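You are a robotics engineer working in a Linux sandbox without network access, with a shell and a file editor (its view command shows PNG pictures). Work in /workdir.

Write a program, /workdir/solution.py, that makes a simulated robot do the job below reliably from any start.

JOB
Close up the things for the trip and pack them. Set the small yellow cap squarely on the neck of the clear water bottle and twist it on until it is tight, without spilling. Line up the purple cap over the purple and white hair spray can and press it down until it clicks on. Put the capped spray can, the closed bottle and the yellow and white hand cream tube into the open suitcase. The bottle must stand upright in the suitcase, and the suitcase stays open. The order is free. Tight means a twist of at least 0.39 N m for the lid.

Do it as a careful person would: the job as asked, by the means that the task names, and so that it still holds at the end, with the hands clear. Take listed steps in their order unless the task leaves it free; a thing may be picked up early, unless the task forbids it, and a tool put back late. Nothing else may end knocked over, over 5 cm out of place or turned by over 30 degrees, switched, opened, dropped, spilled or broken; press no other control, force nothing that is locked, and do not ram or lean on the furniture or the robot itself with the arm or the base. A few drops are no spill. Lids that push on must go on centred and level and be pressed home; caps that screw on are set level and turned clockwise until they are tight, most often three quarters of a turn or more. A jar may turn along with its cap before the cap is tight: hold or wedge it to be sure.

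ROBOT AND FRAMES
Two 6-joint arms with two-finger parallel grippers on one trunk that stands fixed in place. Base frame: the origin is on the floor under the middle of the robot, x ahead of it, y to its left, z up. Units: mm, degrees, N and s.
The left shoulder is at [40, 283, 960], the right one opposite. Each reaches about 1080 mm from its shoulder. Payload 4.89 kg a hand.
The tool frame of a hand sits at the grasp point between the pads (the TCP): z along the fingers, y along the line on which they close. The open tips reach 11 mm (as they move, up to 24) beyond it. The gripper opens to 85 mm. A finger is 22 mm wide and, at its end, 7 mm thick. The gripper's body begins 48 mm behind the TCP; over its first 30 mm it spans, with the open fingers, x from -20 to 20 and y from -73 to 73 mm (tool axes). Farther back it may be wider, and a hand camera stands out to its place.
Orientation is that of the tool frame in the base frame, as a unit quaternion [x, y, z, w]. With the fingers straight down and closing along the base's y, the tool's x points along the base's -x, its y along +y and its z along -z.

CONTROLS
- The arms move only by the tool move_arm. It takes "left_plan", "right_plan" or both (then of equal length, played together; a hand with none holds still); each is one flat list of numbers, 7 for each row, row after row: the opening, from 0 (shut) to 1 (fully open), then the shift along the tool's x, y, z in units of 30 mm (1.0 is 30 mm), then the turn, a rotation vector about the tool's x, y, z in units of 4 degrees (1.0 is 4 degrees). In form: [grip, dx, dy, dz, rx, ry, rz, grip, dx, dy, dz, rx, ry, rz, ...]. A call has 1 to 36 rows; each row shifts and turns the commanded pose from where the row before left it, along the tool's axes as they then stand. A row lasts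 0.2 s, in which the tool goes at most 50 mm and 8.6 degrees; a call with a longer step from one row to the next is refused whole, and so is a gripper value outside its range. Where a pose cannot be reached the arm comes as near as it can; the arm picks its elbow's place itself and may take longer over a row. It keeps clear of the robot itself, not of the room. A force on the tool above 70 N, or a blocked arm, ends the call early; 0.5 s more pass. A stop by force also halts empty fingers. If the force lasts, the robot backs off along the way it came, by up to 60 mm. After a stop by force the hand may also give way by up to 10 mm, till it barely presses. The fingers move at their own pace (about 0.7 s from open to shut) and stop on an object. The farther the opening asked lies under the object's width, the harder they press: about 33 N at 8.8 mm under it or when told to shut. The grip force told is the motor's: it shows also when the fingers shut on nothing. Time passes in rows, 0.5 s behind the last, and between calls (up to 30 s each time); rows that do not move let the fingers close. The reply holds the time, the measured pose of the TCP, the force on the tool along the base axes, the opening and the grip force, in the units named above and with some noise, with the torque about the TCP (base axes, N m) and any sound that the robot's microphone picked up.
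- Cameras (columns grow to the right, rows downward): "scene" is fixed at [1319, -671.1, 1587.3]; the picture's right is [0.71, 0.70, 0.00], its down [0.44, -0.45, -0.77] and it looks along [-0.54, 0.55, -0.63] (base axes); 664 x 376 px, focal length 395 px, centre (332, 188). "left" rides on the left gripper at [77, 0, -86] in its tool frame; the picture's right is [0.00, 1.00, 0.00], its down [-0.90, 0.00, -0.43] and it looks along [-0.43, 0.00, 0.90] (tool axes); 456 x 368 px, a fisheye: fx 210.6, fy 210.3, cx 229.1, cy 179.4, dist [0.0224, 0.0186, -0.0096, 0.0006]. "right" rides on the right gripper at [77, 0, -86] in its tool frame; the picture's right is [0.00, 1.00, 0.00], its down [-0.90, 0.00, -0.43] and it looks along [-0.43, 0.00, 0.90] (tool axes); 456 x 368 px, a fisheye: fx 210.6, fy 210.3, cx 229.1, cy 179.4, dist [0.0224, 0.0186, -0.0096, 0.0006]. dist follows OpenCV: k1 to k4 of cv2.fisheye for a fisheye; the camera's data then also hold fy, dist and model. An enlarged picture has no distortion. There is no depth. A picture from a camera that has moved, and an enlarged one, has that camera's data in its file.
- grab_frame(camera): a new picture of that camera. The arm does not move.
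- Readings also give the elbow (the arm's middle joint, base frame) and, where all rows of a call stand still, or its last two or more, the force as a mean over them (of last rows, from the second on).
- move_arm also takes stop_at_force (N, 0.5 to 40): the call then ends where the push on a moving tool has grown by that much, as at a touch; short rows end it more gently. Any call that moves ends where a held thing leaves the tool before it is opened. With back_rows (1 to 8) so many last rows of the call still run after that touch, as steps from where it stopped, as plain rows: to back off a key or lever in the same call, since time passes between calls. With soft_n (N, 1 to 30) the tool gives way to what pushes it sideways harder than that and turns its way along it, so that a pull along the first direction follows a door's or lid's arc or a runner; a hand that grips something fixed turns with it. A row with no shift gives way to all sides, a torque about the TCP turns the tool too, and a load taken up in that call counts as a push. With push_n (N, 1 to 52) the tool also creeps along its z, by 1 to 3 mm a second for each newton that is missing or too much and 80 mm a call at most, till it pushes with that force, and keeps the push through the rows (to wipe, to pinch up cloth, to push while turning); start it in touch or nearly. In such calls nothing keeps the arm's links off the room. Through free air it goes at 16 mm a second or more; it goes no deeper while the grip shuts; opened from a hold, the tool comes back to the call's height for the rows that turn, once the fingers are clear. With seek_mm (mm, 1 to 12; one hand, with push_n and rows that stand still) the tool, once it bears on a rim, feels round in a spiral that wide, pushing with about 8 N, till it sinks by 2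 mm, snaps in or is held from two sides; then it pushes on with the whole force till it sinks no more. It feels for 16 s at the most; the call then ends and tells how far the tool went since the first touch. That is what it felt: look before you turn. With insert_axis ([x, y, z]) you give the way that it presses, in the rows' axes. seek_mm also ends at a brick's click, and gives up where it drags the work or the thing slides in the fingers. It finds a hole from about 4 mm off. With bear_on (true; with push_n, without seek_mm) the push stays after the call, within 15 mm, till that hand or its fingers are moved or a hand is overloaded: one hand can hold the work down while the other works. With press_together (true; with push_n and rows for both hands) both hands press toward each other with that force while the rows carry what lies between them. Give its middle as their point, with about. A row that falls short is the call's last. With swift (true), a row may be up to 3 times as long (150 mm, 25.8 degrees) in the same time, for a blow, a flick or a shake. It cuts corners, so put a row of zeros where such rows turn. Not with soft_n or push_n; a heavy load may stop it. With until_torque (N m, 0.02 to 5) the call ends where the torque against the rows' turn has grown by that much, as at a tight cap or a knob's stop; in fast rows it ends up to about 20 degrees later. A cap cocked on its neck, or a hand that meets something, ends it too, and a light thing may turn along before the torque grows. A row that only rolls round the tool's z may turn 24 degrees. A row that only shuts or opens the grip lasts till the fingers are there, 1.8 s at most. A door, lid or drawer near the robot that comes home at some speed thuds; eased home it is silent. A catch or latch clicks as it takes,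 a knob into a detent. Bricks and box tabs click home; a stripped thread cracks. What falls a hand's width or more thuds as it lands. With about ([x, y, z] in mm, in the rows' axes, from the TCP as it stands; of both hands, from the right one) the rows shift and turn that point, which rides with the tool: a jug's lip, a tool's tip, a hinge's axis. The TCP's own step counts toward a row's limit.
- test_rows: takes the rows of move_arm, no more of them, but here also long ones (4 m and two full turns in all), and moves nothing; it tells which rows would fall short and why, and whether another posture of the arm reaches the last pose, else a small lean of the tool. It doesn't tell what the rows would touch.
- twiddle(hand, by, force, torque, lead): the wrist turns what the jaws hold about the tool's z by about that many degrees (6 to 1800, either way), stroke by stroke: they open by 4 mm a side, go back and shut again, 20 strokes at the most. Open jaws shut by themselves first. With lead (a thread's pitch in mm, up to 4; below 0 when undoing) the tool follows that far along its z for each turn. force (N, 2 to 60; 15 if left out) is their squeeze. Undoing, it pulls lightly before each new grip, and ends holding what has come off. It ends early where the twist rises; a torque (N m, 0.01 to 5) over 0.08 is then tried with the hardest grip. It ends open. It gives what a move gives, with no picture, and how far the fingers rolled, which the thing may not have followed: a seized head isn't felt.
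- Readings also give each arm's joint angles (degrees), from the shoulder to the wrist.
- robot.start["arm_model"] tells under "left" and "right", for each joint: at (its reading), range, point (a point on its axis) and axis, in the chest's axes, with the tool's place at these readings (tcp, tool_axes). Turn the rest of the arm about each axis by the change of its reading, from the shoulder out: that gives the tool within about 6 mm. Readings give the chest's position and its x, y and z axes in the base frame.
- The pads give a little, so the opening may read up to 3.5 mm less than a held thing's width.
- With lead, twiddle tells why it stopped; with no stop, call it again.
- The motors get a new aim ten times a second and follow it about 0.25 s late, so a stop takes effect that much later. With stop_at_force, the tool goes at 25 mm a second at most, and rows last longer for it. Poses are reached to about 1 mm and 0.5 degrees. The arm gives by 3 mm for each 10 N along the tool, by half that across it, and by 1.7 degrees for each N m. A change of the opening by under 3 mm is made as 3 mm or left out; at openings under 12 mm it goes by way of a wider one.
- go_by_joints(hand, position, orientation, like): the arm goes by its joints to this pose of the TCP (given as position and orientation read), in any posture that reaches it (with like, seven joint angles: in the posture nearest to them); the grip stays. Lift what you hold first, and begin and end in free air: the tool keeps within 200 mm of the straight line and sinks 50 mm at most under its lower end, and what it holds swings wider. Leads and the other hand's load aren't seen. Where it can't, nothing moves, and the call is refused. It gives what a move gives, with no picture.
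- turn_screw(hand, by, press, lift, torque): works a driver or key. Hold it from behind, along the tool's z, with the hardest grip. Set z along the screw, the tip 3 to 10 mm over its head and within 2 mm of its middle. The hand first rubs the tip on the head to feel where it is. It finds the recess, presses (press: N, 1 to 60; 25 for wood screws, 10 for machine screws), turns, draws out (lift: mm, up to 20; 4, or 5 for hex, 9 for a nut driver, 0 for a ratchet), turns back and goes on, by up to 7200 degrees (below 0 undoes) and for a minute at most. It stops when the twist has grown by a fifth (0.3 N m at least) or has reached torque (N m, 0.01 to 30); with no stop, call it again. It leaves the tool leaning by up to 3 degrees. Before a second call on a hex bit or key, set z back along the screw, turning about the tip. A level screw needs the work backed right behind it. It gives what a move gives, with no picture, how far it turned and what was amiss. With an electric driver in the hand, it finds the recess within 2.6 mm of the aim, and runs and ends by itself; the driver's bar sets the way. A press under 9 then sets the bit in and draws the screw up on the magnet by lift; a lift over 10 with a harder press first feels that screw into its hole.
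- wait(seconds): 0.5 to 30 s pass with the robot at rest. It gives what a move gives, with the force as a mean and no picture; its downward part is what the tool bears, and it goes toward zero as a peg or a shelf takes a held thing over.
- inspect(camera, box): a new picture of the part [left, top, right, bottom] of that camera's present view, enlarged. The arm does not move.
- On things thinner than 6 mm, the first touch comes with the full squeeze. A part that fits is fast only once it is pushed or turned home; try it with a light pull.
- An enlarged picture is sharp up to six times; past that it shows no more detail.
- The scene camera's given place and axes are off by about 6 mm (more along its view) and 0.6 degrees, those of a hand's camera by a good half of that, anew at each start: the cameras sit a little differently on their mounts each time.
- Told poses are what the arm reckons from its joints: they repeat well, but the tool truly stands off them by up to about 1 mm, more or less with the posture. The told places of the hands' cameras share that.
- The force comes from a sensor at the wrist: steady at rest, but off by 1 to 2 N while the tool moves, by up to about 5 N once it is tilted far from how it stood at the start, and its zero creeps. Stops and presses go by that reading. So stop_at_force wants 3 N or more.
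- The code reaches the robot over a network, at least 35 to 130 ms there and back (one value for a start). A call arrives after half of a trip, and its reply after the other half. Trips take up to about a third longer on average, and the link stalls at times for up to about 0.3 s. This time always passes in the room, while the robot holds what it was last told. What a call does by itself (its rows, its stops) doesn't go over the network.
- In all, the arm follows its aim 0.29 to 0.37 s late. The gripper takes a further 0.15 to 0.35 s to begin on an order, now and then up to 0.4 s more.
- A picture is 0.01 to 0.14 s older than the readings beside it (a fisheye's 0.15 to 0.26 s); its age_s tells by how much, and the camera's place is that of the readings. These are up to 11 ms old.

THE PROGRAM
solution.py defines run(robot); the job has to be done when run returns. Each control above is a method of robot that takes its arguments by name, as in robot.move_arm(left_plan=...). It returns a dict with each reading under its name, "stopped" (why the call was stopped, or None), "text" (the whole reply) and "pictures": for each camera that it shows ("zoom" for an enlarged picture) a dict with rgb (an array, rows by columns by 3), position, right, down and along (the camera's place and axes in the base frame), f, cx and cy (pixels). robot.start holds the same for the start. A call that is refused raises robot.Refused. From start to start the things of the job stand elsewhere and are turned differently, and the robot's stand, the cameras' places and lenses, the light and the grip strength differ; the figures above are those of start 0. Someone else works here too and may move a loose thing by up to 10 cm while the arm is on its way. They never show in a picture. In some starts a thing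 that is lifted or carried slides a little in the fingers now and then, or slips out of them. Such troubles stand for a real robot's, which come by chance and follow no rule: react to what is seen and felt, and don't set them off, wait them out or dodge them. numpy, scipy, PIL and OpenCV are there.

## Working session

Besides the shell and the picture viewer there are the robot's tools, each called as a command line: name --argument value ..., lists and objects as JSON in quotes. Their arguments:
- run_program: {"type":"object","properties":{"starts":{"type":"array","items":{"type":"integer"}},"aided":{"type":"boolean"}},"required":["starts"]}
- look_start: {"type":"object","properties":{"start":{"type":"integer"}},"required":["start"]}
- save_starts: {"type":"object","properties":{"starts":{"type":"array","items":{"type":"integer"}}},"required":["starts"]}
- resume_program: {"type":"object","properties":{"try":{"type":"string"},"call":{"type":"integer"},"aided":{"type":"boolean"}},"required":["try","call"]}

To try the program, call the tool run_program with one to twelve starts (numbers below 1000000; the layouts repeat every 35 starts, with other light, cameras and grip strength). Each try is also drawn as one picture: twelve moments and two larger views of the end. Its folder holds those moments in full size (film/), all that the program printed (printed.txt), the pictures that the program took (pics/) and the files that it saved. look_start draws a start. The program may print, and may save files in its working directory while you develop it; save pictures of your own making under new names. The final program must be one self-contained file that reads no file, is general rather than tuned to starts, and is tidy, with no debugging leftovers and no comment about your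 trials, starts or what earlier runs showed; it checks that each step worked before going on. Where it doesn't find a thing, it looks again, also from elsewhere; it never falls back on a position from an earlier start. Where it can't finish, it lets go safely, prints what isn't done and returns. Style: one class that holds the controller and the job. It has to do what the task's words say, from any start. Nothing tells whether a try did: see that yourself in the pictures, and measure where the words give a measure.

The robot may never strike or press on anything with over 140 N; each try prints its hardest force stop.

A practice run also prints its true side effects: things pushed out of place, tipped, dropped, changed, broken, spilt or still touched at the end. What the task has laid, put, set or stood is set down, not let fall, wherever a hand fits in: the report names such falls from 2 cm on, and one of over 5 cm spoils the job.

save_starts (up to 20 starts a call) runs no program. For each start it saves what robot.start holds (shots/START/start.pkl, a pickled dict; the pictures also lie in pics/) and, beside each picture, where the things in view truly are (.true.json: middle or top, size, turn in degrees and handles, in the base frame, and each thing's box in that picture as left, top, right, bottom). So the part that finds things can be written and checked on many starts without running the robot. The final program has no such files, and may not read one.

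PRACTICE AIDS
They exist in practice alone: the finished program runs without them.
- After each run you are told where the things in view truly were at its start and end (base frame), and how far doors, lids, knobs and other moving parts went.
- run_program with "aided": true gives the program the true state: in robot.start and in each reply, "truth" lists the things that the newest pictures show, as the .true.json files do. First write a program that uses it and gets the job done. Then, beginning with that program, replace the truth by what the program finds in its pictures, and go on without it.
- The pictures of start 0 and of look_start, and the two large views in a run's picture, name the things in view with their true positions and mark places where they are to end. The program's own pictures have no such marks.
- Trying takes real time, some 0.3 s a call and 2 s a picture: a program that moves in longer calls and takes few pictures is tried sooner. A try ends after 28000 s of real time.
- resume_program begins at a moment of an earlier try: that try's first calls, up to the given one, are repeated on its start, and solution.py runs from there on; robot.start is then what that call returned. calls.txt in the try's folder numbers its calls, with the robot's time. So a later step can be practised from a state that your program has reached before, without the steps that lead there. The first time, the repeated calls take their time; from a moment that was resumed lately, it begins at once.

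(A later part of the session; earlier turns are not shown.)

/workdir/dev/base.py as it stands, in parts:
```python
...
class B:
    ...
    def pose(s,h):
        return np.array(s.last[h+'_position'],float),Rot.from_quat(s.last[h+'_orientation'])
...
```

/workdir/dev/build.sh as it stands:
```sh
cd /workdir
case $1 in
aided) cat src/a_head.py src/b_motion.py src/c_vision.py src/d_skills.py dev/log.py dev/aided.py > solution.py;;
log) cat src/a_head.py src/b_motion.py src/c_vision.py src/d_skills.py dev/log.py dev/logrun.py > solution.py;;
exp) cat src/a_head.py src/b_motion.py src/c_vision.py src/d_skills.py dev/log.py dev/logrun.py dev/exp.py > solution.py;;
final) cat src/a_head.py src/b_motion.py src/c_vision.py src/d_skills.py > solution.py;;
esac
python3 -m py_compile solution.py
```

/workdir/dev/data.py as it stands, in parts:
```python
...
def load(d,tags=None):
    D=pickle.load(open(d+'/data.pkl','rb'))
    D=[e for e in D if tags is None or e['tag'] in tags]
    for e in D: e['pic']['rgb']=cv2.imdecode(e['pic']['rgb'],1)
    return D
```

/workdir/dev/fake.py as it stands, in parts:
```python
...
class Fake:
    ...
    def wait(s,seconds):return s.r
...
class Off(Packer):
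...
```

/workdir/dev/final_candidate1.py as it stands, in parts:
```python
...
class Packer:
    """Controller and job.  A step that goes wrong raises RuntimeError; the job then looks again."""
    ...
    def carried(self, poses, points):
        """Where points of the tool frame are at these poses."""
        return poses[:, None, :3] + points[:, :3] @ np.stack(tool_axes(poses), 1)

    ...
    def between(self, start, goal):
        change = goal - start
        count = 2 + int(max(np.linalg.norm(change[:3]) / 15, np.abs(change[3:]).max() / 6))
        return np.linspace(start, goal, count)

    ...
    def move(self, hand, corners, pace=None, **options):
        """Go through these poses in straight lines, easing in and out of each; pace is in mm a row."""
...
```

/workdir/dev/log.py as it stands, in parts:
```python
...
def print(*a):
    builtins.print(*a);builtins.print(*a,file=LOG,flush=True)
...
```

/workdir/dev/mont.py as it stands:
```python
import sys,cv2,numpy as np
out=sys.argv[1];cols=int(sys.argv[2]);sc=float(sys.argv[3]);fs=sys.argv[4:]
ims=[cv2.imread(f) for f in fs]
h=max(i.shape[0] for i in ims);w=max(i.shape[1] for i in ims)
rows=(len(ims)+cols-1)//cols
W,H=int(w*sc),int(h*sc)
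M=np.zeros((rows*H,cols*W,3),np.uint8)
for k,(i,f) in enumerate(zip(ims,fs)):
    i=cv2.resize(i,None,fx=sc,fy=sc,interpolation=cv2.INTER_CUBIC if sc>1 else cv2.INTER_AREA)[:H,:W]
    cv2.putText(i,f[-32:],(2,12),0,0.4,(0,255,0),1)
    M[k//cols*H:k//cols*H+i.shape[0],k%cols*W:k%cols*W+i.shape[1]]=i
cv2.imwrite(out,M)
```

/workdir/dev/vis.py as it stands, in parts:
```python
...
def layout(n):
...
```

run_program --starts '[300,301,302,303,304,305,306,307,308,309,310,311]'

```text
start 300: the program ran to its end; ended at 436 s after 202 calls; force stops 0; side effects: none; picture: runs/036_start300/film.png
truly, at the start (base frame, mm): water bottle middle [728.0, -391.0, 886.0], turned -20.0 degrees; hair spray can middle [766.0, -1.0, 857.0], turned 39.0 degrees; weekend case top [1000.0, -300.0, 786.0], turned 0.0 degrees; hand cream tube middle [709.0, 295.0, 850.0], turned 47.0 degrees; hair spray button middle [766.0, -1.0, 931.0], slid to -0.0 (shut 0.0, open 3.0); lid middle [660.0, -70.0, 801.0], turned 0.0 degrees; lid middle [640.0, -330.0, 786.0], turned 0.0 degrees
truly, at the end (base frame, mm): water bottle middle [922.0, -446.0, 892.0], turned -21.0 degrees; hair spray can middle [1023.0, -289.0, 863.0], turned 75.0 degrees; weekend case top [1000.0, -300.0, 786.0], turned 0.0 degrees; hand cream tube middle [914.0, -143.0, 856.0], turned 67.0 degrees; right hasp middle [794.0, -460.0, 873.0], turned to 100.0 degrees (shut 0.0, open 100.0)
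truly, parts that move: hair spray button slides from 0 (shut) to 3 (open) mm: -0 at the start, -0 to -0 on the way, -0 at the end; left hasp turns from 0 (shut) to 100 (open) degrees: 100 at the start, 100 to 100 on the way, 100 at the end; right hasp turns from 0 (shut) to 100 (open) degrees: 100 at the start, 100 to 100 on the way, 100 at the end; iron heat dial turns from 0 (shut) to 270 (open) degrees: 0 at the start, 0 to 0 on the way, 0 at the end; case lid turns from 0 (shut) to 102 (open) degrees: 102 at the start, 102 to 102 on the way, 102 at the end; right table drawer slides from 0 (shut) to 340 (open) mm: -0 at the start, -0 to -0 on the way, -0 at the end; water mister trigger turns from 0 (shut) to 20 (open) degrees: -0 at the start, -0 to -0 on the way, -0 at the end; desk fan vanes turns from 0 (shut) to 180 (open) degrees: 0 at the start, 0 to 0 on the way, 0 at the end
next: pack the tube
next: put the cap on the can
next: pack the can
next: move the bottle to a better place
next: screw the lid on the bottle
the lid is tight with a twist of 0.55 N m
next: pack the bottle
the job is done

start 301: the program ran to its end; ended at 443 s after 201 calls; force stops 0; side effects: none; picture: runs/036_start301/film.png
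truly, at the start (base frame, mm): water bottle middle [646.0, -200.0, 886.0], turned -30.0 degrees; hair spray can middle [709.0, 277.0, 857.0], turned -60.0 degrees; weekend case top [1000.0, -250.0, 786.0], turned 0.0 degrees; hand cream tube middle [655.0, 414.0, 850.0], turned -110.0 degrees; hair spray button middle [709.0, 277.0, 931.0], slid to -0.0 (shut 0.0, open 3.0); lid middle [640.0, -280.0, 786.0], turned 0.0 degrees; left hasp middle [794.0, -90.0, 873.0], turned to 100.0 degrees (shut 0.0, open 100.0); lid middle [660.0, -20.0, 801.0], turned 0.0 degrees; right hasp middle [794.0, -410.0, 873.0], turned to 100.0 degrees (shut 0.0, open 100.0)
truly, at the end (base frame, mm): water bottle middle [920.0, -398.0, 892.0], turned -41.0 degrees; hair spray can middle [1001.0, -242.0, 863.0], turned -41.0 degrees; weekend case top [1000.0, -250.0, 786.0], turned 0.0 degrees; hand cream tube middle [910.0, -99.0, 856.0], turned -113.0 degrees; wash bag middle [700.0, -530.0, 822.0]; right hasp middle [794.0, -410.0, 873.0], turned to 100.0 degrees (shut 0.0, open 100.0)
truly, parts that move: hair spray button slides from 0 (shut) to 3 (open) mm: -0 at the start, -0 to -0 on the way, -0 at the end; left hasp turns from 0 (shut) to 100 (open) degrees: 100 at the start, 100 to 100 on the way, 100 at the end; right hasp turns from 0 (shut) to 100 (open) degrees: 100 at the start, 100 to 100 on the way, 100 at the end; iron heat dial turns from 0 (shut) to 270 (open) degrees: 0 at the start, 0 to 0 on the way, 0 at the end; case lid turns from 0 (shut) to 102 (open) degrees: 102 at the start, 102 to 102 on the way, 102 at the end; middle table drawer slides from 0 (shut) to 340 (open) mm: 0 at the start, 0 to 0 on the way, 0 at the end; right table drawer slides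 from 0 (shut) to 340 (open) mm: -0 at the start, -0 to -0 on the way, -0 at the end; water mister trigger turns from 0 (shut) to 20 (open) degrees: -0 at the start, -0 to -0 on the way, -0 at the end
next: pack the tube
next: put the cap on the can
next: pack the can
next: move the lid to a better place
next: screw the lid on the bottle
the lid is tight with a twist of 0.55 N m
next: pack the bottle
the job is done

start 302: the program ran to its end; ended at 391 s after 181 calls; force stops 0; side effects: none; picture: runs/036_start302/film.png
truly, at the start (base frame, mm): water bottle middle [624.0, -173.0, 886.0], turned -128.0 degrees; hair spray can middle [786.0, 77.0, 857.0], turned -46.0 degrees; weekend case top [1000.0, -250.0, 786.0], turned 0.0 degrees; hand cream tube middle [640.0, 183.0, 850.0], turned -137.0 degrees; hair spray button middle [786.0, 77.0, 931.0], slid to -0.0 (shut 0.0, open 3.0)
truly, at the end (base frame, mm): water bottle middle [1047.0, -405.0, 892.0], turned -141.0 degrees; hair spray can middle [997.0, -241.0, 863.0], turned 28.0 degrees; weekend case top [1000.0, -250.0, 786.0], turned 0.0 degrees; hand cream tube middle [917.0, -99.0, 856.0], turned -78.0 degrees; wash bag middle [700.0, -530.0, 822.0]; right hasp middle [794.0, -410.0, 873.0], turned to 100.0 degrees (shut 0.0, open 100.0)
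truly, parts that move: hair spray button slides from 0 (shut) to 3 (open) mm: -0 at the start, -0 to -0 on the way, -0 at the end; right hasp turns from 0 (shut) to 100 (open) degrees: 100 at the start, 100 to 100 on the way, 100 at the end; left hasp turns from 0 (shut) to 100 (open) degrees: 100 at the start, 100 to 100 on the way, 100 at the end; right table drawer slides from 0 (shut) to 340 (open) mm: -0 at the start, -0 to -0 on the way, -0 at the end; iron heat dial turns from 0 (shut) to 270 (open) degrees: 0 at the start, 0 to 0 on the way, 0 at the end; case lid turns from 0 (shut) to 102 (open) degrees: 102 at the start, 102 to 102 on the way, 102 at the end; water mister trigger turns from 0 (shut) to 20 (open) degrees: -0 at the start, -0 to -0 on the way, -0 at the end; desk fan vanes turns from 0 (shut) to 180 (open) degrees: 0 at the start, 0 to 0 on the way, 0 at the end
next: pack the tube
next: put the cap on the can
next: pack the can
next: screw the lid on the bottle
the lid is tight with a twist of 0.55 N m
next: pack the bottle
the job is done

start 303: the program ran to its end; ended at 382 s after 181 calls; force stops 0; side effects: none; picture: runs/036_start303/film.png
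truly, at the start (base frame, mm): water bottle middle [583.0, -137.0, 886.0], turned -117.0 degrees; hair spray can middle [697.0, 226.0, 857.0], turned -42.0 degrees; weekend case top [1000.0, -200.0, 786.0], turned 0.0 degrees; hand cream tube middle [798.0, 200.0, 850.0], turned 154.0 degrees; hair spray button middle [697.0, 226.0, 931.0], slid to -0.0 (shut 0.0, open 3.0); lid middle [640.0, -230.0, 786.0], turned 0.0 degrees; lid middle [660.0, 30.0, 801.0], turned 0.0 degrees; right hasp middle [794.0, -360.0, 873.0], turned to 100.0 degrees (shut 0.0, open 100.0); left hasp middle [794.0, -40.0, 873.0], turned to 100.0 degrees (shut 0.0, open 100.0)
truly, at the end (base frame, mm): water bottle middle [924.0, -353.0, 892.0], turned -130.0 degrees; hair spray can middle [991.0, -200.0, 863.0], turned -4.0 degrees; weekend case top [1000.0, -200.0, 786.0], turned 0.0 degrees; hand cream tube middle [924.0, -114.0, 856.0], turned -95.0 degrees; wash bag middle [700.0, -480.0, 822.0]; right hasp middle [794.0, -360.0, 873.0], turned to 100.0 degrees (shut 0.0, open 100.0)
truly, parts that move: hair spray button slides from 0 (shut) to 3 (open) mm: -0 at the start, -0 to -0 on the way, -0 at the end; right hasp turns from 0 (shut) to 100 (open) degrees: 100 at the start, 100 to 100 on the way, 100 at the end; left hasp turns from 0 (shut) to 100 (open) degrees: 100 at the start, 100 to 100 on the way, 100 at the end; iron heat dial turns from 0 (shut) to 270 (open) degrees: 0 at the start, 0 to 0 on the way, 0 at the end; case lid turns from 0 (shut) to 102 (open) degrees: 102 at the start, 102 to 102 on the way, 102 at the end; middle table drawer slides from 0 (shut) to 340 (open) mm: 0 at the start, 0 to 0 on the way, 0 at the end; right table drawer slides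 from 0 (shut) to 340 (open) mm: -0 at the start, -0 to -0 on the way, -0 at the end; water mister trigger turns from 0 (shut) to 20 (open) degrees: -0 at the start, -0 to -0 on the way, -0 at the end
next: pack the tube
next: put the cap on the can
next: pack the can
next: screw the lid on the bottle
the lid is tight with a twist of 0.54 N m
next: pack the bottle
the job is done

start 304: the program ran to its end; ended at 433 s after 199 calls; force stops 0; side effects: none; picture: runs/036_start304/film.png
truly, at the start (base frame, mm): water bottle middle [696.0, -170.0, 886.0], turned 167.0 degrees; hair spray can middle [858.0, 64.0, 857.0], turned -108.0 degrees; weekend case top [1050.0, -250.0, 786.0], turned 0.0 degrees; hand cream tube middle [775.0, 333.0, 850.0], turned -30.0 degrees; hair spray button middle [858.0, 64.0, 931.0], slid to -0.0 (shut 0.0, open 3.0)
truly, at the end (base frame, mm): water bottle middle [971.0, -401.0, 892.0], turned 155.0 degrees; hair spray can middle [951.0, -249.0, 863.0], turned -116.0 degrees; weekend case top [1050.0, -250.0, 786.0], turned 0.0 degrees; hand cream tube middle [1006.0, -161.0, 856.0], turned -32.0 degrees
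truly, parts that move: hair spray button slides from 0 (shut) to 3 (open) mm: -0 at the start, -0 to -0 on the way, -0 at the end; left hasp turns from 0 (shut) to 100 (open) degrees: 100 at the start, 100 to 100 on the way, 100 at the end; right hasp turns from 0 (shut) to 100 (open) degrees: 100 at the start, 100 to 100 on the way, 100 at the end; iron heat dial turns from 0 (shut) to 270 (open) degrees: 0 at the start, 0 to 0 on the way, 0 at the end; case lid turns from 0 (shut) to 102 (open) degrees: 102 at the start, 102 to 102 on the way, 102 at the end; right table drawer slides from 0 (shut) to 340 (open) mm: -0 at the start, -0 to -0 on the way, -0 at the end; water mister trigger turns from 0 (shut) to 20 (open) degrees: -0 at the start, -0 to -0 on the way, -0 at the end; desk fan vanes turns from 0 (shut) to 180 (open) degrees: 0 at the start, 0 to 0 on the way, 0 at the end
next: pack the tube
next: screw the lid on the bottle
the lid is tight with a twist of 0.59 N m
next: pack the bottle
next: move the can to a better place
next: put the cap on the can
next: pack the can
the job is done

start 305: the program ran to its end; ended at 433 s after 208 calls; force stops 0; side effects: none; picture: runs/036_start305/film.png
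truly, at the start (base frame, mm): water bottle middle [812.0, -243.0, 886.0], turned 25.0 degrees; hair spray can middle [712.0, 316.0, 857.0], turned -162.0 degrees; weekend case top [1100.0, -200.0, 786.0], turned 0.0 degrees; hand cream tube middle [907.0, 204.0, 850.0], turned 32.0 degrees; hair spray button middle [712.0, 316.0, 931.0], slid to -0.0 (shut 0.0, open 3.0)
truly, at the end (base frame, mm): water bottle middle [1033.0, -350.0, 892.0], turned 17.0 degrees; hair spray can middle [1000.0, -250.0, 863.0], turned -174.0 degrees; weekend case top [1100.0, -200.0, 786.0], turned 0.0 degrees; hand cream tube middle [1012.0, -47.0, 856.0], turned 51.0 degrees
truly, parts that move: hair spray button slides from 0 (shut) to 3 (open) mm: -0 at the start, -0 to -0 on the way, -0 at the end; left hasp turns from 0 (shut) to 100 (open) degrees: 100 at the start, 100 to 100 on the way, 100 at the end; right hasp turns from 0 (shut) to 100 (open) degrees: 100 at the start, 100 to 100 on the way, 100 at the end; middle table drawer slides from 0 (shut) to 340 (open) mm: 0 at the start, 0 to 0 on the way, 0 at the end; case lid turns from 0 (shut) to 102 (open) degrees: 102 at the start, 102 to 102 on the way, 102 at the end; right table drawer slides from 0 (shut) to 340 (open) mm: -0 at the start, -0 to -0 on the way, -0 at the end; water mister trigger turns from 0 (shut) to 20 (open) degrees: -0 at the start, -0 to -0 on the way, -0 at the end; iron heat dial turns from 0 (shut) to 270 (open) degrees: 0 at the start, 0 to 0 on the way, 0 at the end
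next: put the cap on the can
next: pack the can
next: pack the tube
next: move the lid to a better place
next: screw the lid on the bottle
the lid is tight with a twist of 0.56 N m
next: pack the bottle
the job is done

start 306: the program ran to its end; ended at 387 s after 178 calls; force stops 0; side effects: none; picture: runs/036_start306/film.png
truly, at the start (base frame, mm): water bottle middle [731.0, -362.0, 886.0], turned -44.0 degrees; hair spray can middle [711.0, 61.0, 857.0], turned -43.0 degrees; weekend case top [1050.0, -250.0, 786.0], turned 0.0 degrees; hand cream tube middle [750.0, 364.0, 850.0], turned 126.0 degrees; hair spray button middle [711.0, 61.0, 931.0], slid to -0.0 (shut 0.0, open 3.0); lid middle [690.0, -280.0, 786.0], turned 0.0 degrees; right hasp middle [844.0, -410.0, 873.0], turned to 100.0 degrees (shut 0.0, open 100.0); wash bag middle [750.0, -530.0, 822.0]
truly, at the end (base frame, mm): water bottle middle [1008.0, -395.0, 892.0], turned -35.0 degrees; hair spray can middle [1017.0, -271.0, 863.0], turned -3.0 degrees; weekend case top [1050.0, -250.0, 786.0], turned 0.0 degrees; hand cream tube middle [1022.0, -177.0, 856.0], turned 127.0 degrees
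truly, parts that move: hair spray button slides from 0 (shut) to 3 (open) mm: -0 at the start, -0 to -0 on the way, -0 at the end; right hasp turns from 0 (shut) to 100 (open) degrees: 100 at the start, 100 to 100 on the way, 100 at the end; left hasp turns from 0 (shut) to 100 (open) degrees: 100 at the start, 100 to 100 on the way, 100 at the end; case lid turns from 0 (shut) to 102 (open) degrees: 102 at the start, 102 to 102 on the way, 102 at the end; iron heat dial turns from 0 (shut) to 270 (open) degrees: 0 at the start, 0 to 0 on the way, 0 at the end; right table drawer slides from 0 (shut) to 340 (open) mm: -0 at the start, -0 to -0 on the way, -0 at the end; water mister trigger turns from 0 (shut) to 20 (open) degrees: -0 at the start, -0 to -0 on the way, -0 at the end; desk fan vanes turns from 0 (shut) to 180 (open) degrees: 0 at the start, 0 to 0 on the way, 0 at the end
next: pack the tube
next: put the cap on the can
next: pack the can
next: screw the lid on the bottle
the lid is tight with a twist of 0.59 N m
next: pack the bottle
the job is done

start 307: the program ran to its end; ended at 437 s after 201 calls; force stops 0; side effects: none; picture: runs/036_start307/film.png
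truly, at the start (base frame, mm): water bottle middle [811.0, -283.0, 886.0], turned -3.0 degrees; hair spray can middle [673.0, 199.0, 857.0], turned 172.0 degrees; weekend case top [1100.0, -250.0, 786.0], turned 0.0 degrees; hand cream tube middle [761.0, 204.0, 850.0], turned -30.0 degrees; hair spray button middle [673.0, 199.0, 931.0], slid to -0.0 (shut 0.0, open 3.0)
truly, at the end (base frame, mm): water bottle middle [1016.0, -194.0, 892.0], turned -10.0 degrees; hair spray can middle [1000.0, -296.0, 863.0], turned 160.0 degrees; weekend case top [1100.0, -250.0, 786.0], turned 0.0 degrees; hand cream tube middle [1089.0, -389.0, 856.0], turned -59.0 degrees
truly, parts that move: hair spray button slides from 0 (shut) to 3 (open) mm: -0 at the start, -0 to -0 on the way, -0 at the end; left hasp turns from 0 (shut) to 100 (open) degrees: 100 at the start, 100 to 100 on the way, 100 at the end; right hasp turns from 0 (shut) to 100 (open) degrees: 100 at the start, 100 to 100 on the way, 100 at the end; right table drawer slides from 0 (shut) to 340 (open) mm: -0 at the start, -0 to -0 on the way, -0 at the end; case lid turns from 0 (shut) to 102 (open) degrees: 102 at the start, 102 to 102 on the way, 102 at the end; water mister trigger turns from 0 (shut) to 20 (open) degrees: -0 at the start, -0 to -0 on the way, -0 at the end; iron heat dial turns from 0 (shut) to 270 (open) degrees: 0 at the start, 0 to 0 on the way, 0 at the end; desk fan vanes turns from 0 (shut) to 180 (open) degrees: 0 at the start, 0 to 0 on the way, 0 at the end
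next: put the cap on the can
next: pack the can
next: pack the tube
next: move the bottle to a better place
next: screw the lid on the bottle
the lid is tight with a twist of 0.56 N m
next: pack the bottle
the job is done

start 308: the program ran to its end; ended at 395 s after 180 calls; force stops 0; side effects: none; picture: runs/036_start308/film.png
truly, at the start (base frame, mm): water bottle middle [685.0, -98.0, 886.0], turned 4.0 degrees; hair spray can middle [731.0, 276.0, 857.0], turned 12.0 degrees; weekend case top [1050.0, -250.0, 786.0], turned 0.0 degrees; hand cream tube middle [646.0, 182.0, 850.0], turned 39.0 degrees; hair spray button middle [731.0, 276.0, 931.0], slid to -0.0 (shut 0.0, open 3.0)
truly, at the end (base frame, mm): water bottle middle [973.0, -397.0, 892.0], turned -9.0 degrees; hair spray can middle [957.0, -247.0, 863.0], turned -20.0 degrees; weekend case top [1050.0, -250.0, 786.0], turned 0.0 degrees; hand cream tube middle [1021.0, -169.0, 856.0], turned -21.0 degrees
truly, parts that move: hair spray button slides from 0 (shut) to 3 (open) mm: -0 at the start, -0 to -0 on the way, -0 at the end; left hasp turns from 0 (shut) to 100 (open) degrees: 100 at the start, 100 to 100 on the way, 100 at the end; right hasp turns from 0 (shut) to 100 (open) degrees: 100 at the start, 100 to 100 on the way, 100 at the end; case lid turns from 0 (shut) to 102 (open) degrees: 102 at the start, 102 to 102 on the way, 102 at the end; iron heat dial turns from 0 (shut) to 270 (open) degrees: 0 at the start, 0 to 0 on the way, 0 at the end; right table drawer slides from 0 (shut) to 340 (open) mm: -0 at the start, -0 to -0 on the way, -0 at the end; water mister trigger turns from 0 (shut) to 20 (open) degrees: -0 at the start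, -0 to -0 on the way, -0 at the end; desk fan vanes turns from 0 (shut) to 180 (open) degrees: 0 at the start, 0 to 0 on the way, 0 at the end
next: pack the tube
next: screw the lid on the bottle
the lid is tight with a twist of 0.61 N m
next: pack the bottle
next: put the cap on the can
next: pack the can
the job is done

start 309: the program ran to its end; ended at 426 s after 197 calls; force stops 0; side effects: none; picture: runs/036_start309/film.png
truly, at the start (base frame, mm): water bottle middle [767.0, -189.0, 886.0], turned -14.0 degrees; hair spray can middle [623.0, -80.0, 857.0], turned 58.0 degrees; weekend case top [1050.0, -250.0, 786.0], turned 0.0 degrees; hand cream tube middle [762.0, 178.0, 850.0], turned -131.0 degrees; hair spray button middle [623.0, -80.0, 931.0], slid to -0.0 (shut 0.0, open 3.0)
truly, at the end (base frame, mm): water bottle middle [1031.0, -401.0, 892.0], turned -21.0 degrees; hair spray can middle [1015.0, -265.0, 863.0], turned 98.0 degrees; weekend case top [1050.0, -250.0, 786.0], turned 0.0 degrees; hand cream tube middle [1019.0, -177.0, 856.0], turned -46.0 degrees
truly, parts that move: hair spray button slides from 0 (shut) to 3 (open) mm: -0 at the start, -0 to -0 on the way, -0 at the end; left hasp turns from 0 (shut) to 100 (open) degrees: 100 at the start, 100 to 100 on the way, 100 at the end; right hasp turns from 0 (shut) to 100 (open) degrees: 100 at the start, 100 to 100 on the way, 100 at the end; iron heat dial turns from 0 (shut) to 270 (open) degrees: 0 at the start, 0 to 0 on the way, 0 at the end; case lid turns from 0 (shut) to 102 (open) degrees: 102 at the start, 102 to 102 on the way, 102 at the end; right table drawer slides from 0 (shut) to 340 (open) mm: -0 at the start, -0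 to -0 on the way, -0 at the end; water mister trigger turns from 0 (shut) to 20 (open) degrees: -0 at the start, -0 to -0 on the way, -0 at the end; desk fan vanes turns from 0 (shut) to 180 (open) degrees: 0 at the start, 0 to 0 on the way, 0 at the end
next: pack the tube
next: put the cap on the can
next: pack the can
next: move the bottle to a better place
next: screw the lid on the bottle
the lid is tight with a twist of 0.61 N m
next: pack the bottle
the job is done

start 310: the program ran to its end; ended at 465 s after 219 calls; force stops 0; side effects: none; picture: runs/036_start310/film.png
truly, at the start (base frame, mm): water bottle middle [765.0, -213.0, 886.0], turned 83.0 degrees; hair spray can middle [790.0, -15.0, 857.0], turned -64.0 degrees; weekend case top [1050.0, -200.0, 786.0], turned 0.0 degrees; hand cream tube middle [663.0, 108.0, 850.0], turned -3.0 degrees; hair spray button middle [790.0, -15.0, 931.0], slid to -0.0 (shut 0.0, open 3.0); lid middle [690.0, -230.0, 786.0], turned 0.0 degrees; lid middle [710.0, 30.0, 801.0], turned 0.0 degrees
truly, at the end (base frame, mm): water bottle middle [1035.0, -348.0, 892.0], turned 79.0 degrees; hair spray can middle [964.0, -273.0, 863.0], turned -88.0 degrees; weekend case top [1050.0, -200.0, 786.0], turned 0.0 degrees; hand cream tube middle [1036.0, -184.0, 856.0], turned -37.0 degrees
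truly, parts that move: hair spray button slides from 0 (shut) to 3 (open) mm: -0 at the start, -0 to -0 on the way, -0 at the end; left hasp turns from 0 (shut) to 100 (open) degrees: 100 at the start, 100 to 100 on the way, 100 at the end; right hasp turns from 0 (shut) to 100 (open) degrees: 100 at the start, 100 to 100 on the way, 100 at the end; case lid turns from 0 (shut) to 102 (open) degrees: 102 at the start, 102 to 102 on the way, 102 at the end; iron heat dial turns from 0 (shut) to 270 (open) degrees: 0 at the start, 0 to 0 on the way, 0 at the end; water mister trigger turns from 0 (shut) to 20 (open) degrees: -0 at the start, -0 to -0 on the way, -0 at the end; right table drawer slides from 0 (shut) to 340 (open) mm: -0 at the start, -0 to -0 on the way, -0 at the end; desk fan vanes turns from 0 (shut) to 180 (open) degrees: 0 at the start, 0 to 0 on the way, 0 at the end
next: pack the tube
next: move the can to a better place
next: put the cap on the can
next: pack the can
next: move the lid to a better place
next: screw the lid on the bottle
the lid is tight with a twist of 0.59 N m
next: pack the bottle
the job is done

start 311: the program ran to its end; ended at 716 s after 347 calls; force stops 0; side effects: hair spray/cap on the floor; picture: runs/036_start311/film.png
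truly, at the start (base frame, mm): water bottle middle [670.0, -141.0, 886.0], turned -48.0 degrees; hair spray can middle [878.0, 99.0, 857.0], turned -14.0 degrees; weekend case top [1050.0, -200.0, 786.0], turned 0.0 degrees; hand cream tube middle [908.0, 188.0, 850.0], turned 116.0 degrees
truly, at the end (base frame, mm): water bottle middle [1019.0, -353.0, 892.0], turned -60.0 degrees; hair spray can middle [813.0, 81.0, 857.0], turned 49.0 degrees; weekend case top [1050.0, -200.0, 786.0], turned 0.0 degrees; hand cream tube middle [1005.0, -150.0, 856.0], turned 166.0 degrees
truly, parts that move: left hasp turns from 0 (shut) to 100 (open) degrees: 100 at the start, 100 to 100 on the way, 100 at the end; hair spray button slides from 0 (shut) to 3 (open) mm: -0 at the start, -0 to -0 on the way, -0 at the end; right hasp turns from 0 (shut) to 100 (open) degrees: 100 at the start, 100 to 100 on the way, 100 at the end; right table drawer slides from 0 (shut) to 340 (open) mm: -0 at the start, -0 to -0 on the way, -0 at the end; iron heat dial turns from 0 (shut) to 270 (open) degrees: 0 at the start, 0 to 0 on the way, 0 at the end; middle table drawer slides from 0 (shut) to 340 (open) mm: 0 at the start, 0 to 0 on the way, 0 at the end; case lid turns from 0 (shut) to 102 (open) degrees: 102 at the start, 102 to 102 on the way, 102 at the end; water mister trigger turns from 0 (shut) to 20 (open) degrees: -0 at the start, -0 to -0 on the way, -0 at the end
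next: move the tube to a better place
next: pack the tube
next: move the can to a better place
next: put the cap on the can
could not put the cap on the can: the left arm stopped: stopped in row 16 (left hand): the held thing left the tool; the commanded pose is now the measured one
cannot see the cap
next: move the lid to a better place
cannot see the cap
next: screw the lid on the bottle
the lid is tight with a twist of 0.56 N m
cannot see the cap
next: pack the bottle
cannot see the cap
not done: close the can, pack the can
```

```bash
cd /workdir; ls runs/036_start311 runs/036_start311/film; sed -n 95,135p runs/036_start311/calls.txt | cut -c1-200
```

```text
runs/036_start311:
calls.txt
film
film.png
pics
printed.txt
solution.py

runs/036_start311/film:
00_0s.png
01_52s.png
02_83s.png
03_110s.png
04_145s.png
05_192s.png
06_230s.png
07_291s.png
08_363s.png
09_464s.png
10_581s.png
11_716s.png
95 217.9 s move_arm
96 219.9 s move_arm
97 222.0 s move_arm
98 225.6 s move_arm
99 227.7 s wait
100 229.5 s move_arm
101 231.4 s move_arm
102 234.4 s move_arm
103 234.5 s inspect
104 234.5 s inspect
105 234.6 s grab_frame
106 234.7 s inspect
107 234.8 s inspect
108 234.8 s grab_frame
109 239.0 s move_arm
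110 239.1 s inspect
111 239.2 s grab_frame
112 242.7 s move_arm
113 246.6 s move_arm
114 246.6 s inspect
115 246.7 s grab_frame
116 249.8 s move_arm
117 255.2 s move_arm
118 255.2 s inspect
119 255.3 s inspect
120 255.4 s grab_frame
121 258.5 s move_arm
122 260.8 s move_arm
123 260.9 s inspect
124 260.9 s inspect
125 261.0 s grab_frame
126 264.1 s move_arm
127 275.3 s move_arm
128 275.4 s inspect
129 275.4 s grab_frame
130 278.5 s move_arm
131 282.0 s move_arm
132 282.1 s inspect
133 282.1 s grab_frame
134 285.6 s move_arm
135 291.4 s move_arm
```

View /workdir/runs/036_start311/film.png

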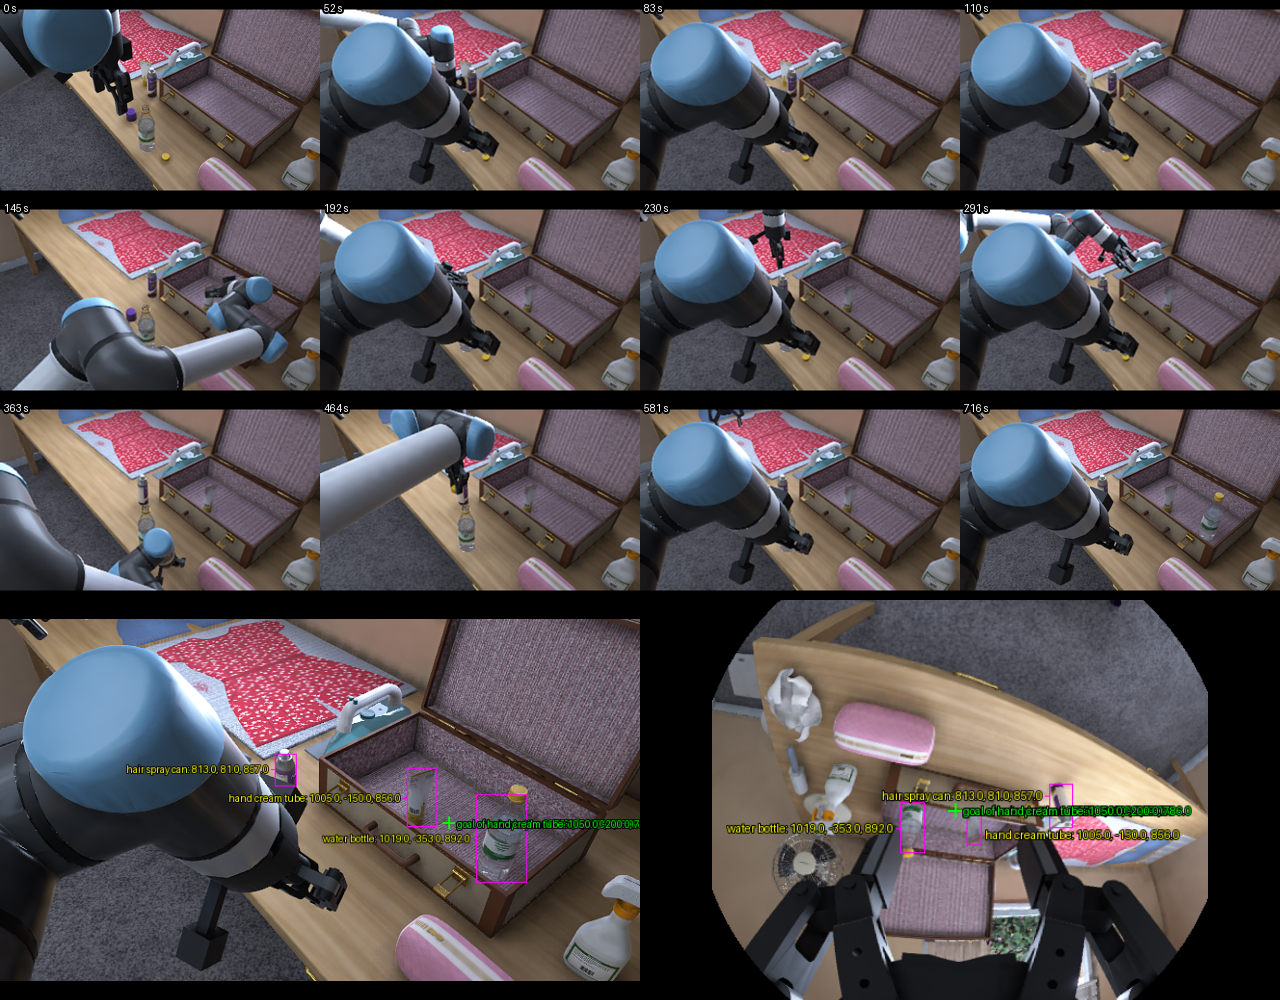

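```bash
cd /workdir && bash dev/build.sh log && cat dev/fake.py | cut -c1-220
```

```text
# offline planner test with a kinematic fake robot: fake.py N..
from vis import *
import builtins
class Fake:
    class Refused(Exception):pass
    def __init__(s,n):
        s.start=pickle.load(open(f'shots/{n}/start.pkl','rb'));s.r={k:v for k,v in s.start.items() if k!='pictures'};s.t=0
    def wait(s,seconds):return s.r
    def move_arm(s,**k):
        h='left' if 'left_plan' in k else 'right';rows=np.reshape(k[h+'_plan'],(-1,7))
        p=np.array(s.r[h+'_position']);R=Rotation.from_quat(s.r[h+'_orientation'])
        for r in rows:
            assert np.linalg.norm(r[1:4])*30<=50 and (np.linalg.norm(r[4:])*4<=8.6 or (np.linalg.norm(r[4:6])<1e-9 and abs(r[6])*4<=24)),r
            p=p+R.apply(r[1:4]*30);R=R*Rotation.from_rotvec(r[4:]*4,degrees=True)
        s.t+=len(rows)*.2+.5
        s.r=dict(s.r);s.r[h+'_position']=p;s.r[h+'_orientation']=R.as_quat();s.r['stopped']=None;s.r['text']=''
        return s.r
def world(s,n):
    L=layout(n);s.things={k:thing(k,L) for k in SHAPES};s.case=Record(centre=np.array([*L['case'][:2],780.]),yaw=L['case'][2]);s.rods=[]
    for name,rods in FIXTURES.items():
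        o,a=s.frames(np.array([[*L[name],1.]]));s.rods+=[(*(o[0]+np.insert(e,1,0,1)@a[0]),r) for _,*e,r in rods]
    o=L['lid'][:2]+(360,30);g=s.whole_table(28);g=g[s.within_reach(g)&(g[:,0]>o[0]-405)&((g[:,0]<o[0]-270)|(g[:,1]<o[1]+400)&(g[:,0]<o[0]-200))]
    s.bare_table=g[s.gap_to_room(g+20*UP,*SHAPES)>50]
class Off(Packer):
    def survey(s):
        world(s,s.n);s.tweak(s)
        for h in SIDE:s.rest(h)
    def snap(s,h,p=None):return []
    def calibrate(s,h):pass
    def clasp(s,h,g):s.opening[h]=0;s.load[h]=s.as_load(g);s.load[h].origin=s.pose[h]
    def holds(s,h):return True
    def lower(s,h,d,force=4,pace=2):
        s.move(h,shifted(s.pose[h],-UP*(12.5 if d==20 else d-15 if d in(45,19) else 40 if d>40 else 0)));return Record(stopped='x',text='snap')
    def screw_down(s,w):s.log.append(f'SCREW{w}');return 0
    def cap_can(s,a,f):s.log.append('CAP'+f.hand[0]);super().cap_can(a,f)
    def look_down_on(s,p,tilt=0,earlier=()):
        t=s.robot.t;super().look_down_on(p)
        if s.robot.t-t<1:s.log.append('NOLOOK')
        return []
    def carry_out(s,p):
        s.log.append(f"{p.grasp.name}:{p.hand[0]}{p.grasp.height:.0f}/{p.grasp.tilt} h{p.pick[3]:.0f}>{p.place[3]:.0f}@{p.place[0]:.0f},{p.place[1]:.0f}");super().carry_out(p)
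def trial(n,tweak=lambda s:0):
    import vis
    r=Fake(n);p=Off(r);p.n=n;p.log=[];p.tweak=tweak;t=time.time()
    def pr(*a):
        if a[0].startswith(('could','not done','trouble')):p.log.append('!!'+' '.join(map(str,a)))
    vis.print=pr;p.run();builtins.print(n,f'cpu{time.time()-t:.0f} sim{r.t:.0f}',' | '.join(p.log),flush=True)
if __name__=='__main__':
    for n in map(int,sys.argv[1:]): trial(n)
```

run_program --starts '[311]'

```text
start 311: the program ran to its end; ended at 477 s after 235 calls; force stops 0; side effects: none; picture: runs/037_start311/film.png
truly, at the start (base frame, mm): water bottle middle [670.0, -141.0, 886.0], turned -48.0 degrees; hair spray can middle [878.0, 99.0, 857.0], turned -14.0 degrees; weekend case top [1050.0, -200.0, 786.0], turned 0.0 degrees; hand cream tube middle [908.0, 188.0, 850.0], turned 116.0 degrees
truly, at the end (base frame, mm): water bottle middle [985.0, -352.0, 892.0], turned -63.0 degrees; hair spray can middle [1057.0, -255.0, 863.0], turned 105.0 degrees; weekend case top [1050.0, -200.0, 786.0], turned 0.0 degrees; hand cream tube middle [1006.0, -158.0, 856.0], turned 155.0 degrees
truly, parts that move: left hasp turns from 0 (shut) to 100 (open) degrees: 100 at the start, 100 to 100 on the way, 100 at the end; hair spray button slides from 0 (shut) to 3 (open) mm: -0 at the start, -0 to -0 on the way, -0 at the end; right hasp turns from 0 (shut) to 100 (open) degrees: 100 at the start, 100 to 100 on the way, 100 at the end; right table drawer slides from 0 (shut) to 340 (open) mm: -0 at the start, -0 to -0 on the way, -0 at the end; iron heat dial turns from 0 (shut) to 270 (open) degrees: 0 at the start, 0 to 0 on the way, 0 at the end; middle table drawer slides from 0 (shut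) to 340 (open) mm: 0 at the start, 0 to 0 on the way, 0 at the end; case lid turns from 0 (shut) to 102 (open) degrees: 102 at the start, 102 to 102 on the way, 102 at the end; water mister trigger turns from 0 (shut) to 20 (open) degrees: -0 at the start, -0 to -0 on the way, -0 at the end
next: move the tube to a better place
next: pack the tube
next: move the can to a better place
next: put the cap on the can
next: pack the can
next: move the lid to a better place
next: screw the lid on the bottle
the lid is tight with a twist of 0.54 N m
next: pack the bottle
the job is done
```

```bash
cd /workdir && cat > solution.py <<'E'
import numpy as np
def run(robot):
    s=robot.start
    print(s.get('time'),s.get('left_position'),s.get('left_gripper_width'),s.get('stopped'),[l for l in s['text'].split('\n') if 'heard' in l])
    for k in range(3):
        robot.grab_frame(camera='left');robot.grab_frame(camera='scene');robot.wait(seconds=0.5)
E
grep -n -A14 "next: put the cap" runs/037_start311/log.txt | tail -8 | cut -c1-150;  grep -n -A22 "next: put the cap" runs/037_start311/log.txt | tail -9 | cut -c1-150
```

```text
141-    #94 inspect {'camera': 'left', 'box': [183, 122, 278, 217]}
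142-  find cap v1 s=0.70 fit=0.55 at [711.  30. 802.] yaw 0 moved 0.2 
143-  find cap v1 LYING s=0.50 fit=0.27 at [710.  27. 804.] yaw 9 moved 33.3 
144-  find cap v2 s=0.70 fit=0.54 at [711.  30. 802.] yaw 0 moved 0.1 
145-    #95 211.9 l n=8 {'stop_at_force': 15} p=[710.7, 30.3, 822.7] F=[0.3, -0.7, 0.9] Tz=0.01 w=78.1 g=0.0 q7=-3.3 
146-    #96 213.9 l n=1  p=[710.7, 30.4, 823.1] F=[0.4, -0.8, 0.9] Tz=0.01 w=45.5 g=26.8 q7=-3.3 
147-    #97 216.0 l n=7  p=[710.7, 29.7, 868.0] F=[-0.2, -0.2, -0.1] Tz=-0.02 w=45.5 g=28.0 q7=-3.2 
148-    #98 220.1 l n=17  p=[842.5, 73.0, 1025.8] F=[-0.5, -0.7, -0.1] Tz=-0.01 w=45.5 g=27.4 q7=0.0 
148-    #98 220.1 l n=17  p=[842.5, 73.0, 1025.8] F=[-0.5, -0.7, -0.1] Tz=-0.01 w=45.5 g=27.4 q7=0.0 
149-    #99 inspect {'camera': 'left', 'box': [191, 105, 266, 180]}
150-  locate top of can s=0.46 [817.13  81.72   0.     1.  ] 
151-    #100 221.9 l n=5  p=[817.4, 81.0, 1001.3] F=[0.6, -0.3, 0.3] Tz=-0.01 w=45.5 g=27.5 q7=-0.2 
152-    #101 222.9 l n=2  p=[817.1, 81.3, 986.0] F=[0.1, -0.5, 0.4] Tz=0.0 w=45.5 g=27.0 q7=-0.3 
153-    #102 226.5 l n=16 {'stop_at_force': 5} p=[817.4, 81.9, 946.7] F=[0.1, -0.8, 2.1] Tz=0.0 w=47.5 g=28.0 q7=-0.3 ['touch']
154-    #103 228.0 l n=1  p=[817.4, 81.9, 946.7] F=[0.3, -0.8, 0.8] Tz=0.01 w=78.3 g=0.1 q7=-0.3 
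155-    #104 229.8 l n=6  p=[816.9, 81.9, 1026.1] F=[0.2, -1.1, -0.3] Tz=-0.03 w=78.3 g=0.0 q7=0.4 
156-    #105 230.9 l n=2  p=[843.3, 72.5, 1026.6] F=[0.2, -0.4, -0.2] Tz=-0.01 w=78.3 g=0.0 q7=-0.3 
```

resume_program --try "036_start311" --call 98

```text
start 311: the program ran to its end; ended at 229 s after 9 calls; force stops 0; side effects: hair spray/cap on the floor; picture: runs/038_start311/film.png
truly, at the start (base frame, mm): water bottle middle [670.0, -141.0, 886.0], turned -48.0 degrees; hair spray can middle [878.0, 99.0, 857.0], turned -14.0 degrees; weekend case top [1050.0, -200.0, 786.0], turned 0.0 degrees; hand cream tube middle [908.0, 188.0, 850.0], turned 116.0 degrees
truly, at the end (base frame, mm): water bottle middle [670.0, -141.0, 886.0], turned -48.0 degrees; hair spray can middle [813.0, 81.0, 857.0], turned 49.0 degrees; weekend case top [1050.0, -200.0, 786.0], turned 0.0 degrees; hand cream tube middle [1005.0, -150.0, 856.0], turned 166.0 degrees; hair spray button middle [813.0, 81.0, 931.0], slid to -0.0 (shut 0.0, open 3.0); left hasp middle [844.0, -40.0, 873.0], turned to 100.0 degrees (shut 0.0, open 100.0); lid middle [690.0, -230.0, 786.0], turned 0.0 degrees; iron heat dial middle [1145.0, 165.0, 865.0], turned to 0.0 degrees (shut 0.0, open 270.0); weekend case middle [1026.0, -200.0, 842.0], turned 0.0 degrees
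truly, parts that move: left hasp turns from 0 (shut) to 100 (open) degrees: 100 at the start, 100 to 100 on the way, 100 at the end; hair spray button slides from 0 (shut) to 3 (open) mm: -0 at the start, -0 to -0 on the way, -0 at the end; right hasp turns from 0 (shut) to 100 (open) degrees: 100 at the start, 100 to 100 on the way, 100 at the end; right table drawer slides from 0 (shut) to 340 (open) mm: -0 at the start, -0 to -0 on the way, -0 at the end; iron heat dial turns from 0 (shut) to 270 (open) degrees: 0 at the start, 0 to 0 on the way, 0 at the end; middle table drawer slides from 0 (shut) to 340 (open) mm: 0 at the start, 0 to 0 on the way, 0 at the end; case lid turns from 0 (shut) to 102 (open) degrees: 102 at the start, 102 to 102 on the way, 102 at the end; water mister trigger turns from 0 (shut) to 20 (open) degrees: -0 at the start, -0 to -0 on the way, -0 at the end
225.6 [771.9, 50.9, 1049.0] 24.4 stopped in row 16 (left hand): the held thing left the tool; the commanded pose is now the measured one ['heard: thud']
```

```bash
cd /workdir && bash dev/build.sh final; ls runs/038_start311/pics | grep png; python3 dev/mont.py view/a.png 3 0.9 $(ls runs/038_start311/pics/*left.png | head -3) 
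```

```text
122_left.png
123_scene.png
125_left.png
126_scene.png
128_left.png
129_scene.png
```

View /workdir/view/a.png

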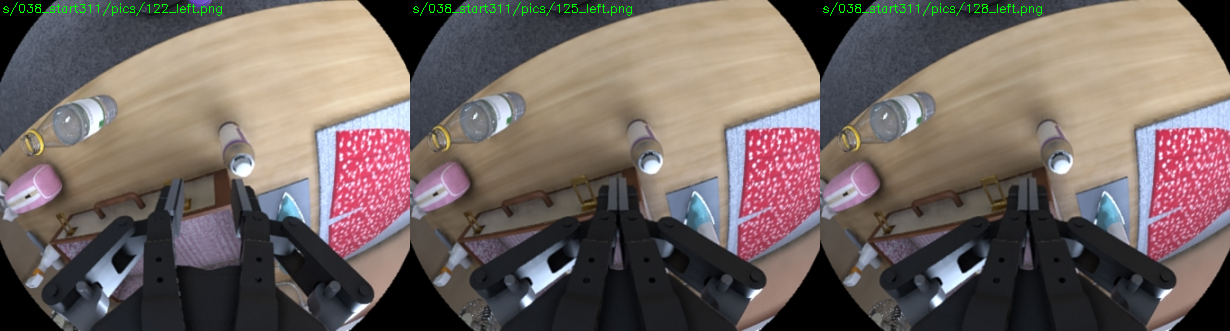

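```bash
cd /workdir; nproc; cat > dev/t_edge.py <<'E'
# how near to the table's front edge do carried things come on their routes (offline)
from fake import *
import fake
def go(n):
    edge=layout(n)['lid'][0]+360-450;rec=[]
    def mv(s,h,corners,pace=None,**o):
        L=s.load[h]
        if L and L.name:
            a=s.pose[h];P=[]
            for c in np.atleast_2d(corners):P+=list(s.between(a,c));a=c
            P=np.array(P);x=s.carried(P,L.balls)[...,0].mean(1)-edge
            if len(P)>8:rec.append(f"{L.name}:{x[0]:.0f}>{x.min():.0f}>{x[-1]:.0f}/z{P[:,2].max()-max(P[0,2],P[-1,2]):.0f}"+('!!!' if x.min()<min(x[0],x[-1],60)-15 else ''))
        Packer.move(s,h,corners,pace,**o)
    Off.move=mv
    r=Fake(n);p=Off(r);p.n=n;p.log=[];p.tweak=lambda s:0
    import vis;bad=[];vis.print=lambda *a:bad.append(a[0]) if a[0].startswith(('could','not done','trouble')) else 0
    p.run();builtins.print(n,*rec,*bad,flush=True)
for n in map(int,sys.argv[1:]):go(n)
E
time (seq 0 34 | OMP_NUM_THREADS=1 OPENBLAS_NUM_THREADS=1 xargs -P 4 -n 3 python3 dev/t_edge.py > view/edge.txt 2>&1); sort -n view/edge.txt | cut -c1-200
```

```text
2
0 cap:110>73>73/z11 can:46>46>358/z155 lid:90>39>39/z0 bottle:67>67>409/z187 tube:54>54>376/z228
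1 tube:157>157>370/z224 cap:110>56>120/z20 can:92>92>401/z176 lid:90>90>104/z0 lid:104>44>44/z0 bottle:71>71>450/z187
2 tube:65>65>440/z197 cap:110>62>62/z42 can:37>37>358/z151 lid:76>76>145/z0 bottle:172>172>450/z200
3 lid:90>23>23/z0 bottle:51>51>409/z206 tube:94>54>54/z0 tube:54>54>375/z200 cap:110>110>213/z7 can:194>180>358/z161
4 tube:38>38>318/z250 cap:76>76>250/z40 can:222>222>344/z200 lid:48>-20>20/z0!!! bottle:31>31>406/z194
5 tube:31>31>365/z234 cap:138>89>89/z0 can:62>62>363/z171 lid:90>54>54/z0 bottle:82>82>364/z181
6 tube:30>30>397/z204 cap:110>110>113/z2 can:86>86>406/z174 lid:90>90>104/z0 bottle:132>132>435/z202
7 tube:66>66>438/z220 cap:110>110>266/z26 can:238>238>359/z221 lid:90>22>22/z0 bottle:50>50>413/z161
8 cap:110>51>57/z42 can:33>33>353/z193 tube:82>82>370/z270 lid:54>54>133/z0 bottle:159>159>369/z200
9 tube:132>132>366/z161 can:299>194>194/z0 cap:110>65>220/z11 can:194>173>353/z154 lid:82>71>71/z0 bottle:98>98>369/z200
10 cap:110>110>221/z40 can:193>141>406/z223 tube:255>218>466/z166 lid:90>72>72/z0 bottle:100>100>384/z239
11 tube:221>200>370/z170 cap:110>110>310/z37 can:304>304>438/z190 lid:90>90>142/z0 bottle:167>167>500/z179
12 tube:143>143>440/z183 cap:110>110>241/z19 can:213>213>454/z155 lid:70>70>142/z0 bottle:169>169>500/z200
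13 tube:220>220>370/z210 cap:110>110>246/z40 can:218>218>406/z185 lid:90>90>104/z0 lid:104>33>33/z0 bottle:60>60>390/z200
14 tube:134>134>366/z140 cap:110>110>270/z40 can:242>220>406/z195 lid:90>56>104/z0 bottle:132>132>450/z192
15 tube:156>156>366/z140 cap:110>110>298/z20 can:271>271>450/z183 lid:90>73>73/z0 bottle:101>101>500/z205
16 tube:104>104>424/z222 cap:110>67>67/z0 can:41>41>450/z192 lid:90>90>128/z0 bottle:156>156>500/z218
17 tube:40>40>351/z159 cap:132>79>79/z15 can:52>52>418/z140 lid:90>7>7/z0 bottle:35>35>450/z203
18 tube:215>215>346/z190 cap:110>110>186/z19 can:158>158>403/z155 lid:90>77>77/z0 bottle:103>103>404/z212
19 tube:44>44>440/z217 lid:90>21>61/z0!!! bottle:88>88>374/z184 cap:110>110>243/z40 can:216>216>368/z177
20 tube:159>159>365/z207 cap:110>110>242/z42 can:216>216>428/z187 bottle:178>126>126/z0 lid:90>90>99/z0 bottle:126>126>374/z195
21 tube:105>83>366/z163 cap:110>110>187/z0 can:159>159>450/z195 lid:90>90>98/z0 lid:98>59>69/z2 bottle:96>96>500/z194
22 tube:90>90>370/z168 cap:110>110>263/z39 can:236>217>450/z181 lid:90>46>46/z0 bottle:74>74>500/z220
23 tube:248>248>376/z159 cap:110>110>175/z34 can:147>147>445/z173 lid:90>5>5/z0 bottle:33>33>500/z181
24 tube:175>175>440/z248 lid:90>68>68/z0 bottle:96>96>450/z167 cap:110>110>236/z21 can:216>216>358/z177
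25 cap:110>90>90/z11 can:62>62>353/z195 tube:257>222>222/z0 tube:222>6>439/z200!!! lid:54>54>135/z0 bottle:162>162>369/z200
26 tube:150>150>413/z173 cap:110>110>138/z42 can:111>111>438/z169 lid:90>22>106/z0!!! bottle:131>131>409/z170
27 cap:110>51>51/z11 can:23>23>353/z180 tube:111>111>450/z200 lid:54>51>135/z0 bottle:161>161>369/z200
28 tube:46>46>440/z220 lid:90>57>57/z0 bottle:85>85>450/z200 cap:110>110>159/z7 can:131>131>358/z161
29 tube:162>162>424/z170 cap:110>47>47/z0 can:23>23>465/z143 lid:90>90>104/z0 bottle:132>132>394/z167
30 tube:63>63>440/z226 cap:110>110>200/z40 can:190>190>358/z169 lid:76>76>138/z0 bottle:165>165>415/z191
31 cap:110>110>263/z40 can:244>244>406/z161 tube:308>308>366/z170 lid:90>90>104/z0 lid:104>42>42/z0 bottle:70>70>450/z200
32 tube:22>22>424/z177 cap:110>110>252/z40 can:224>216>450/z186 lid:90>90>126/z0 bottle:154>154>500/z202
33 tube:165>165>370/z252 cap:76>76>144/z4 can:117>117>406/z148 lid:90>90>132/z0 bottle:160>135>450/z184
34 tube:136>136>138/z0 tube:138>89>375/z206 cap:110>36>220/z54!!! can:194>194>358/z162 lid:90>90>110/z0 bottle:138>138>364/z220
real	4m2.667s
user	7m33.691s
sys	0m3.161s
```

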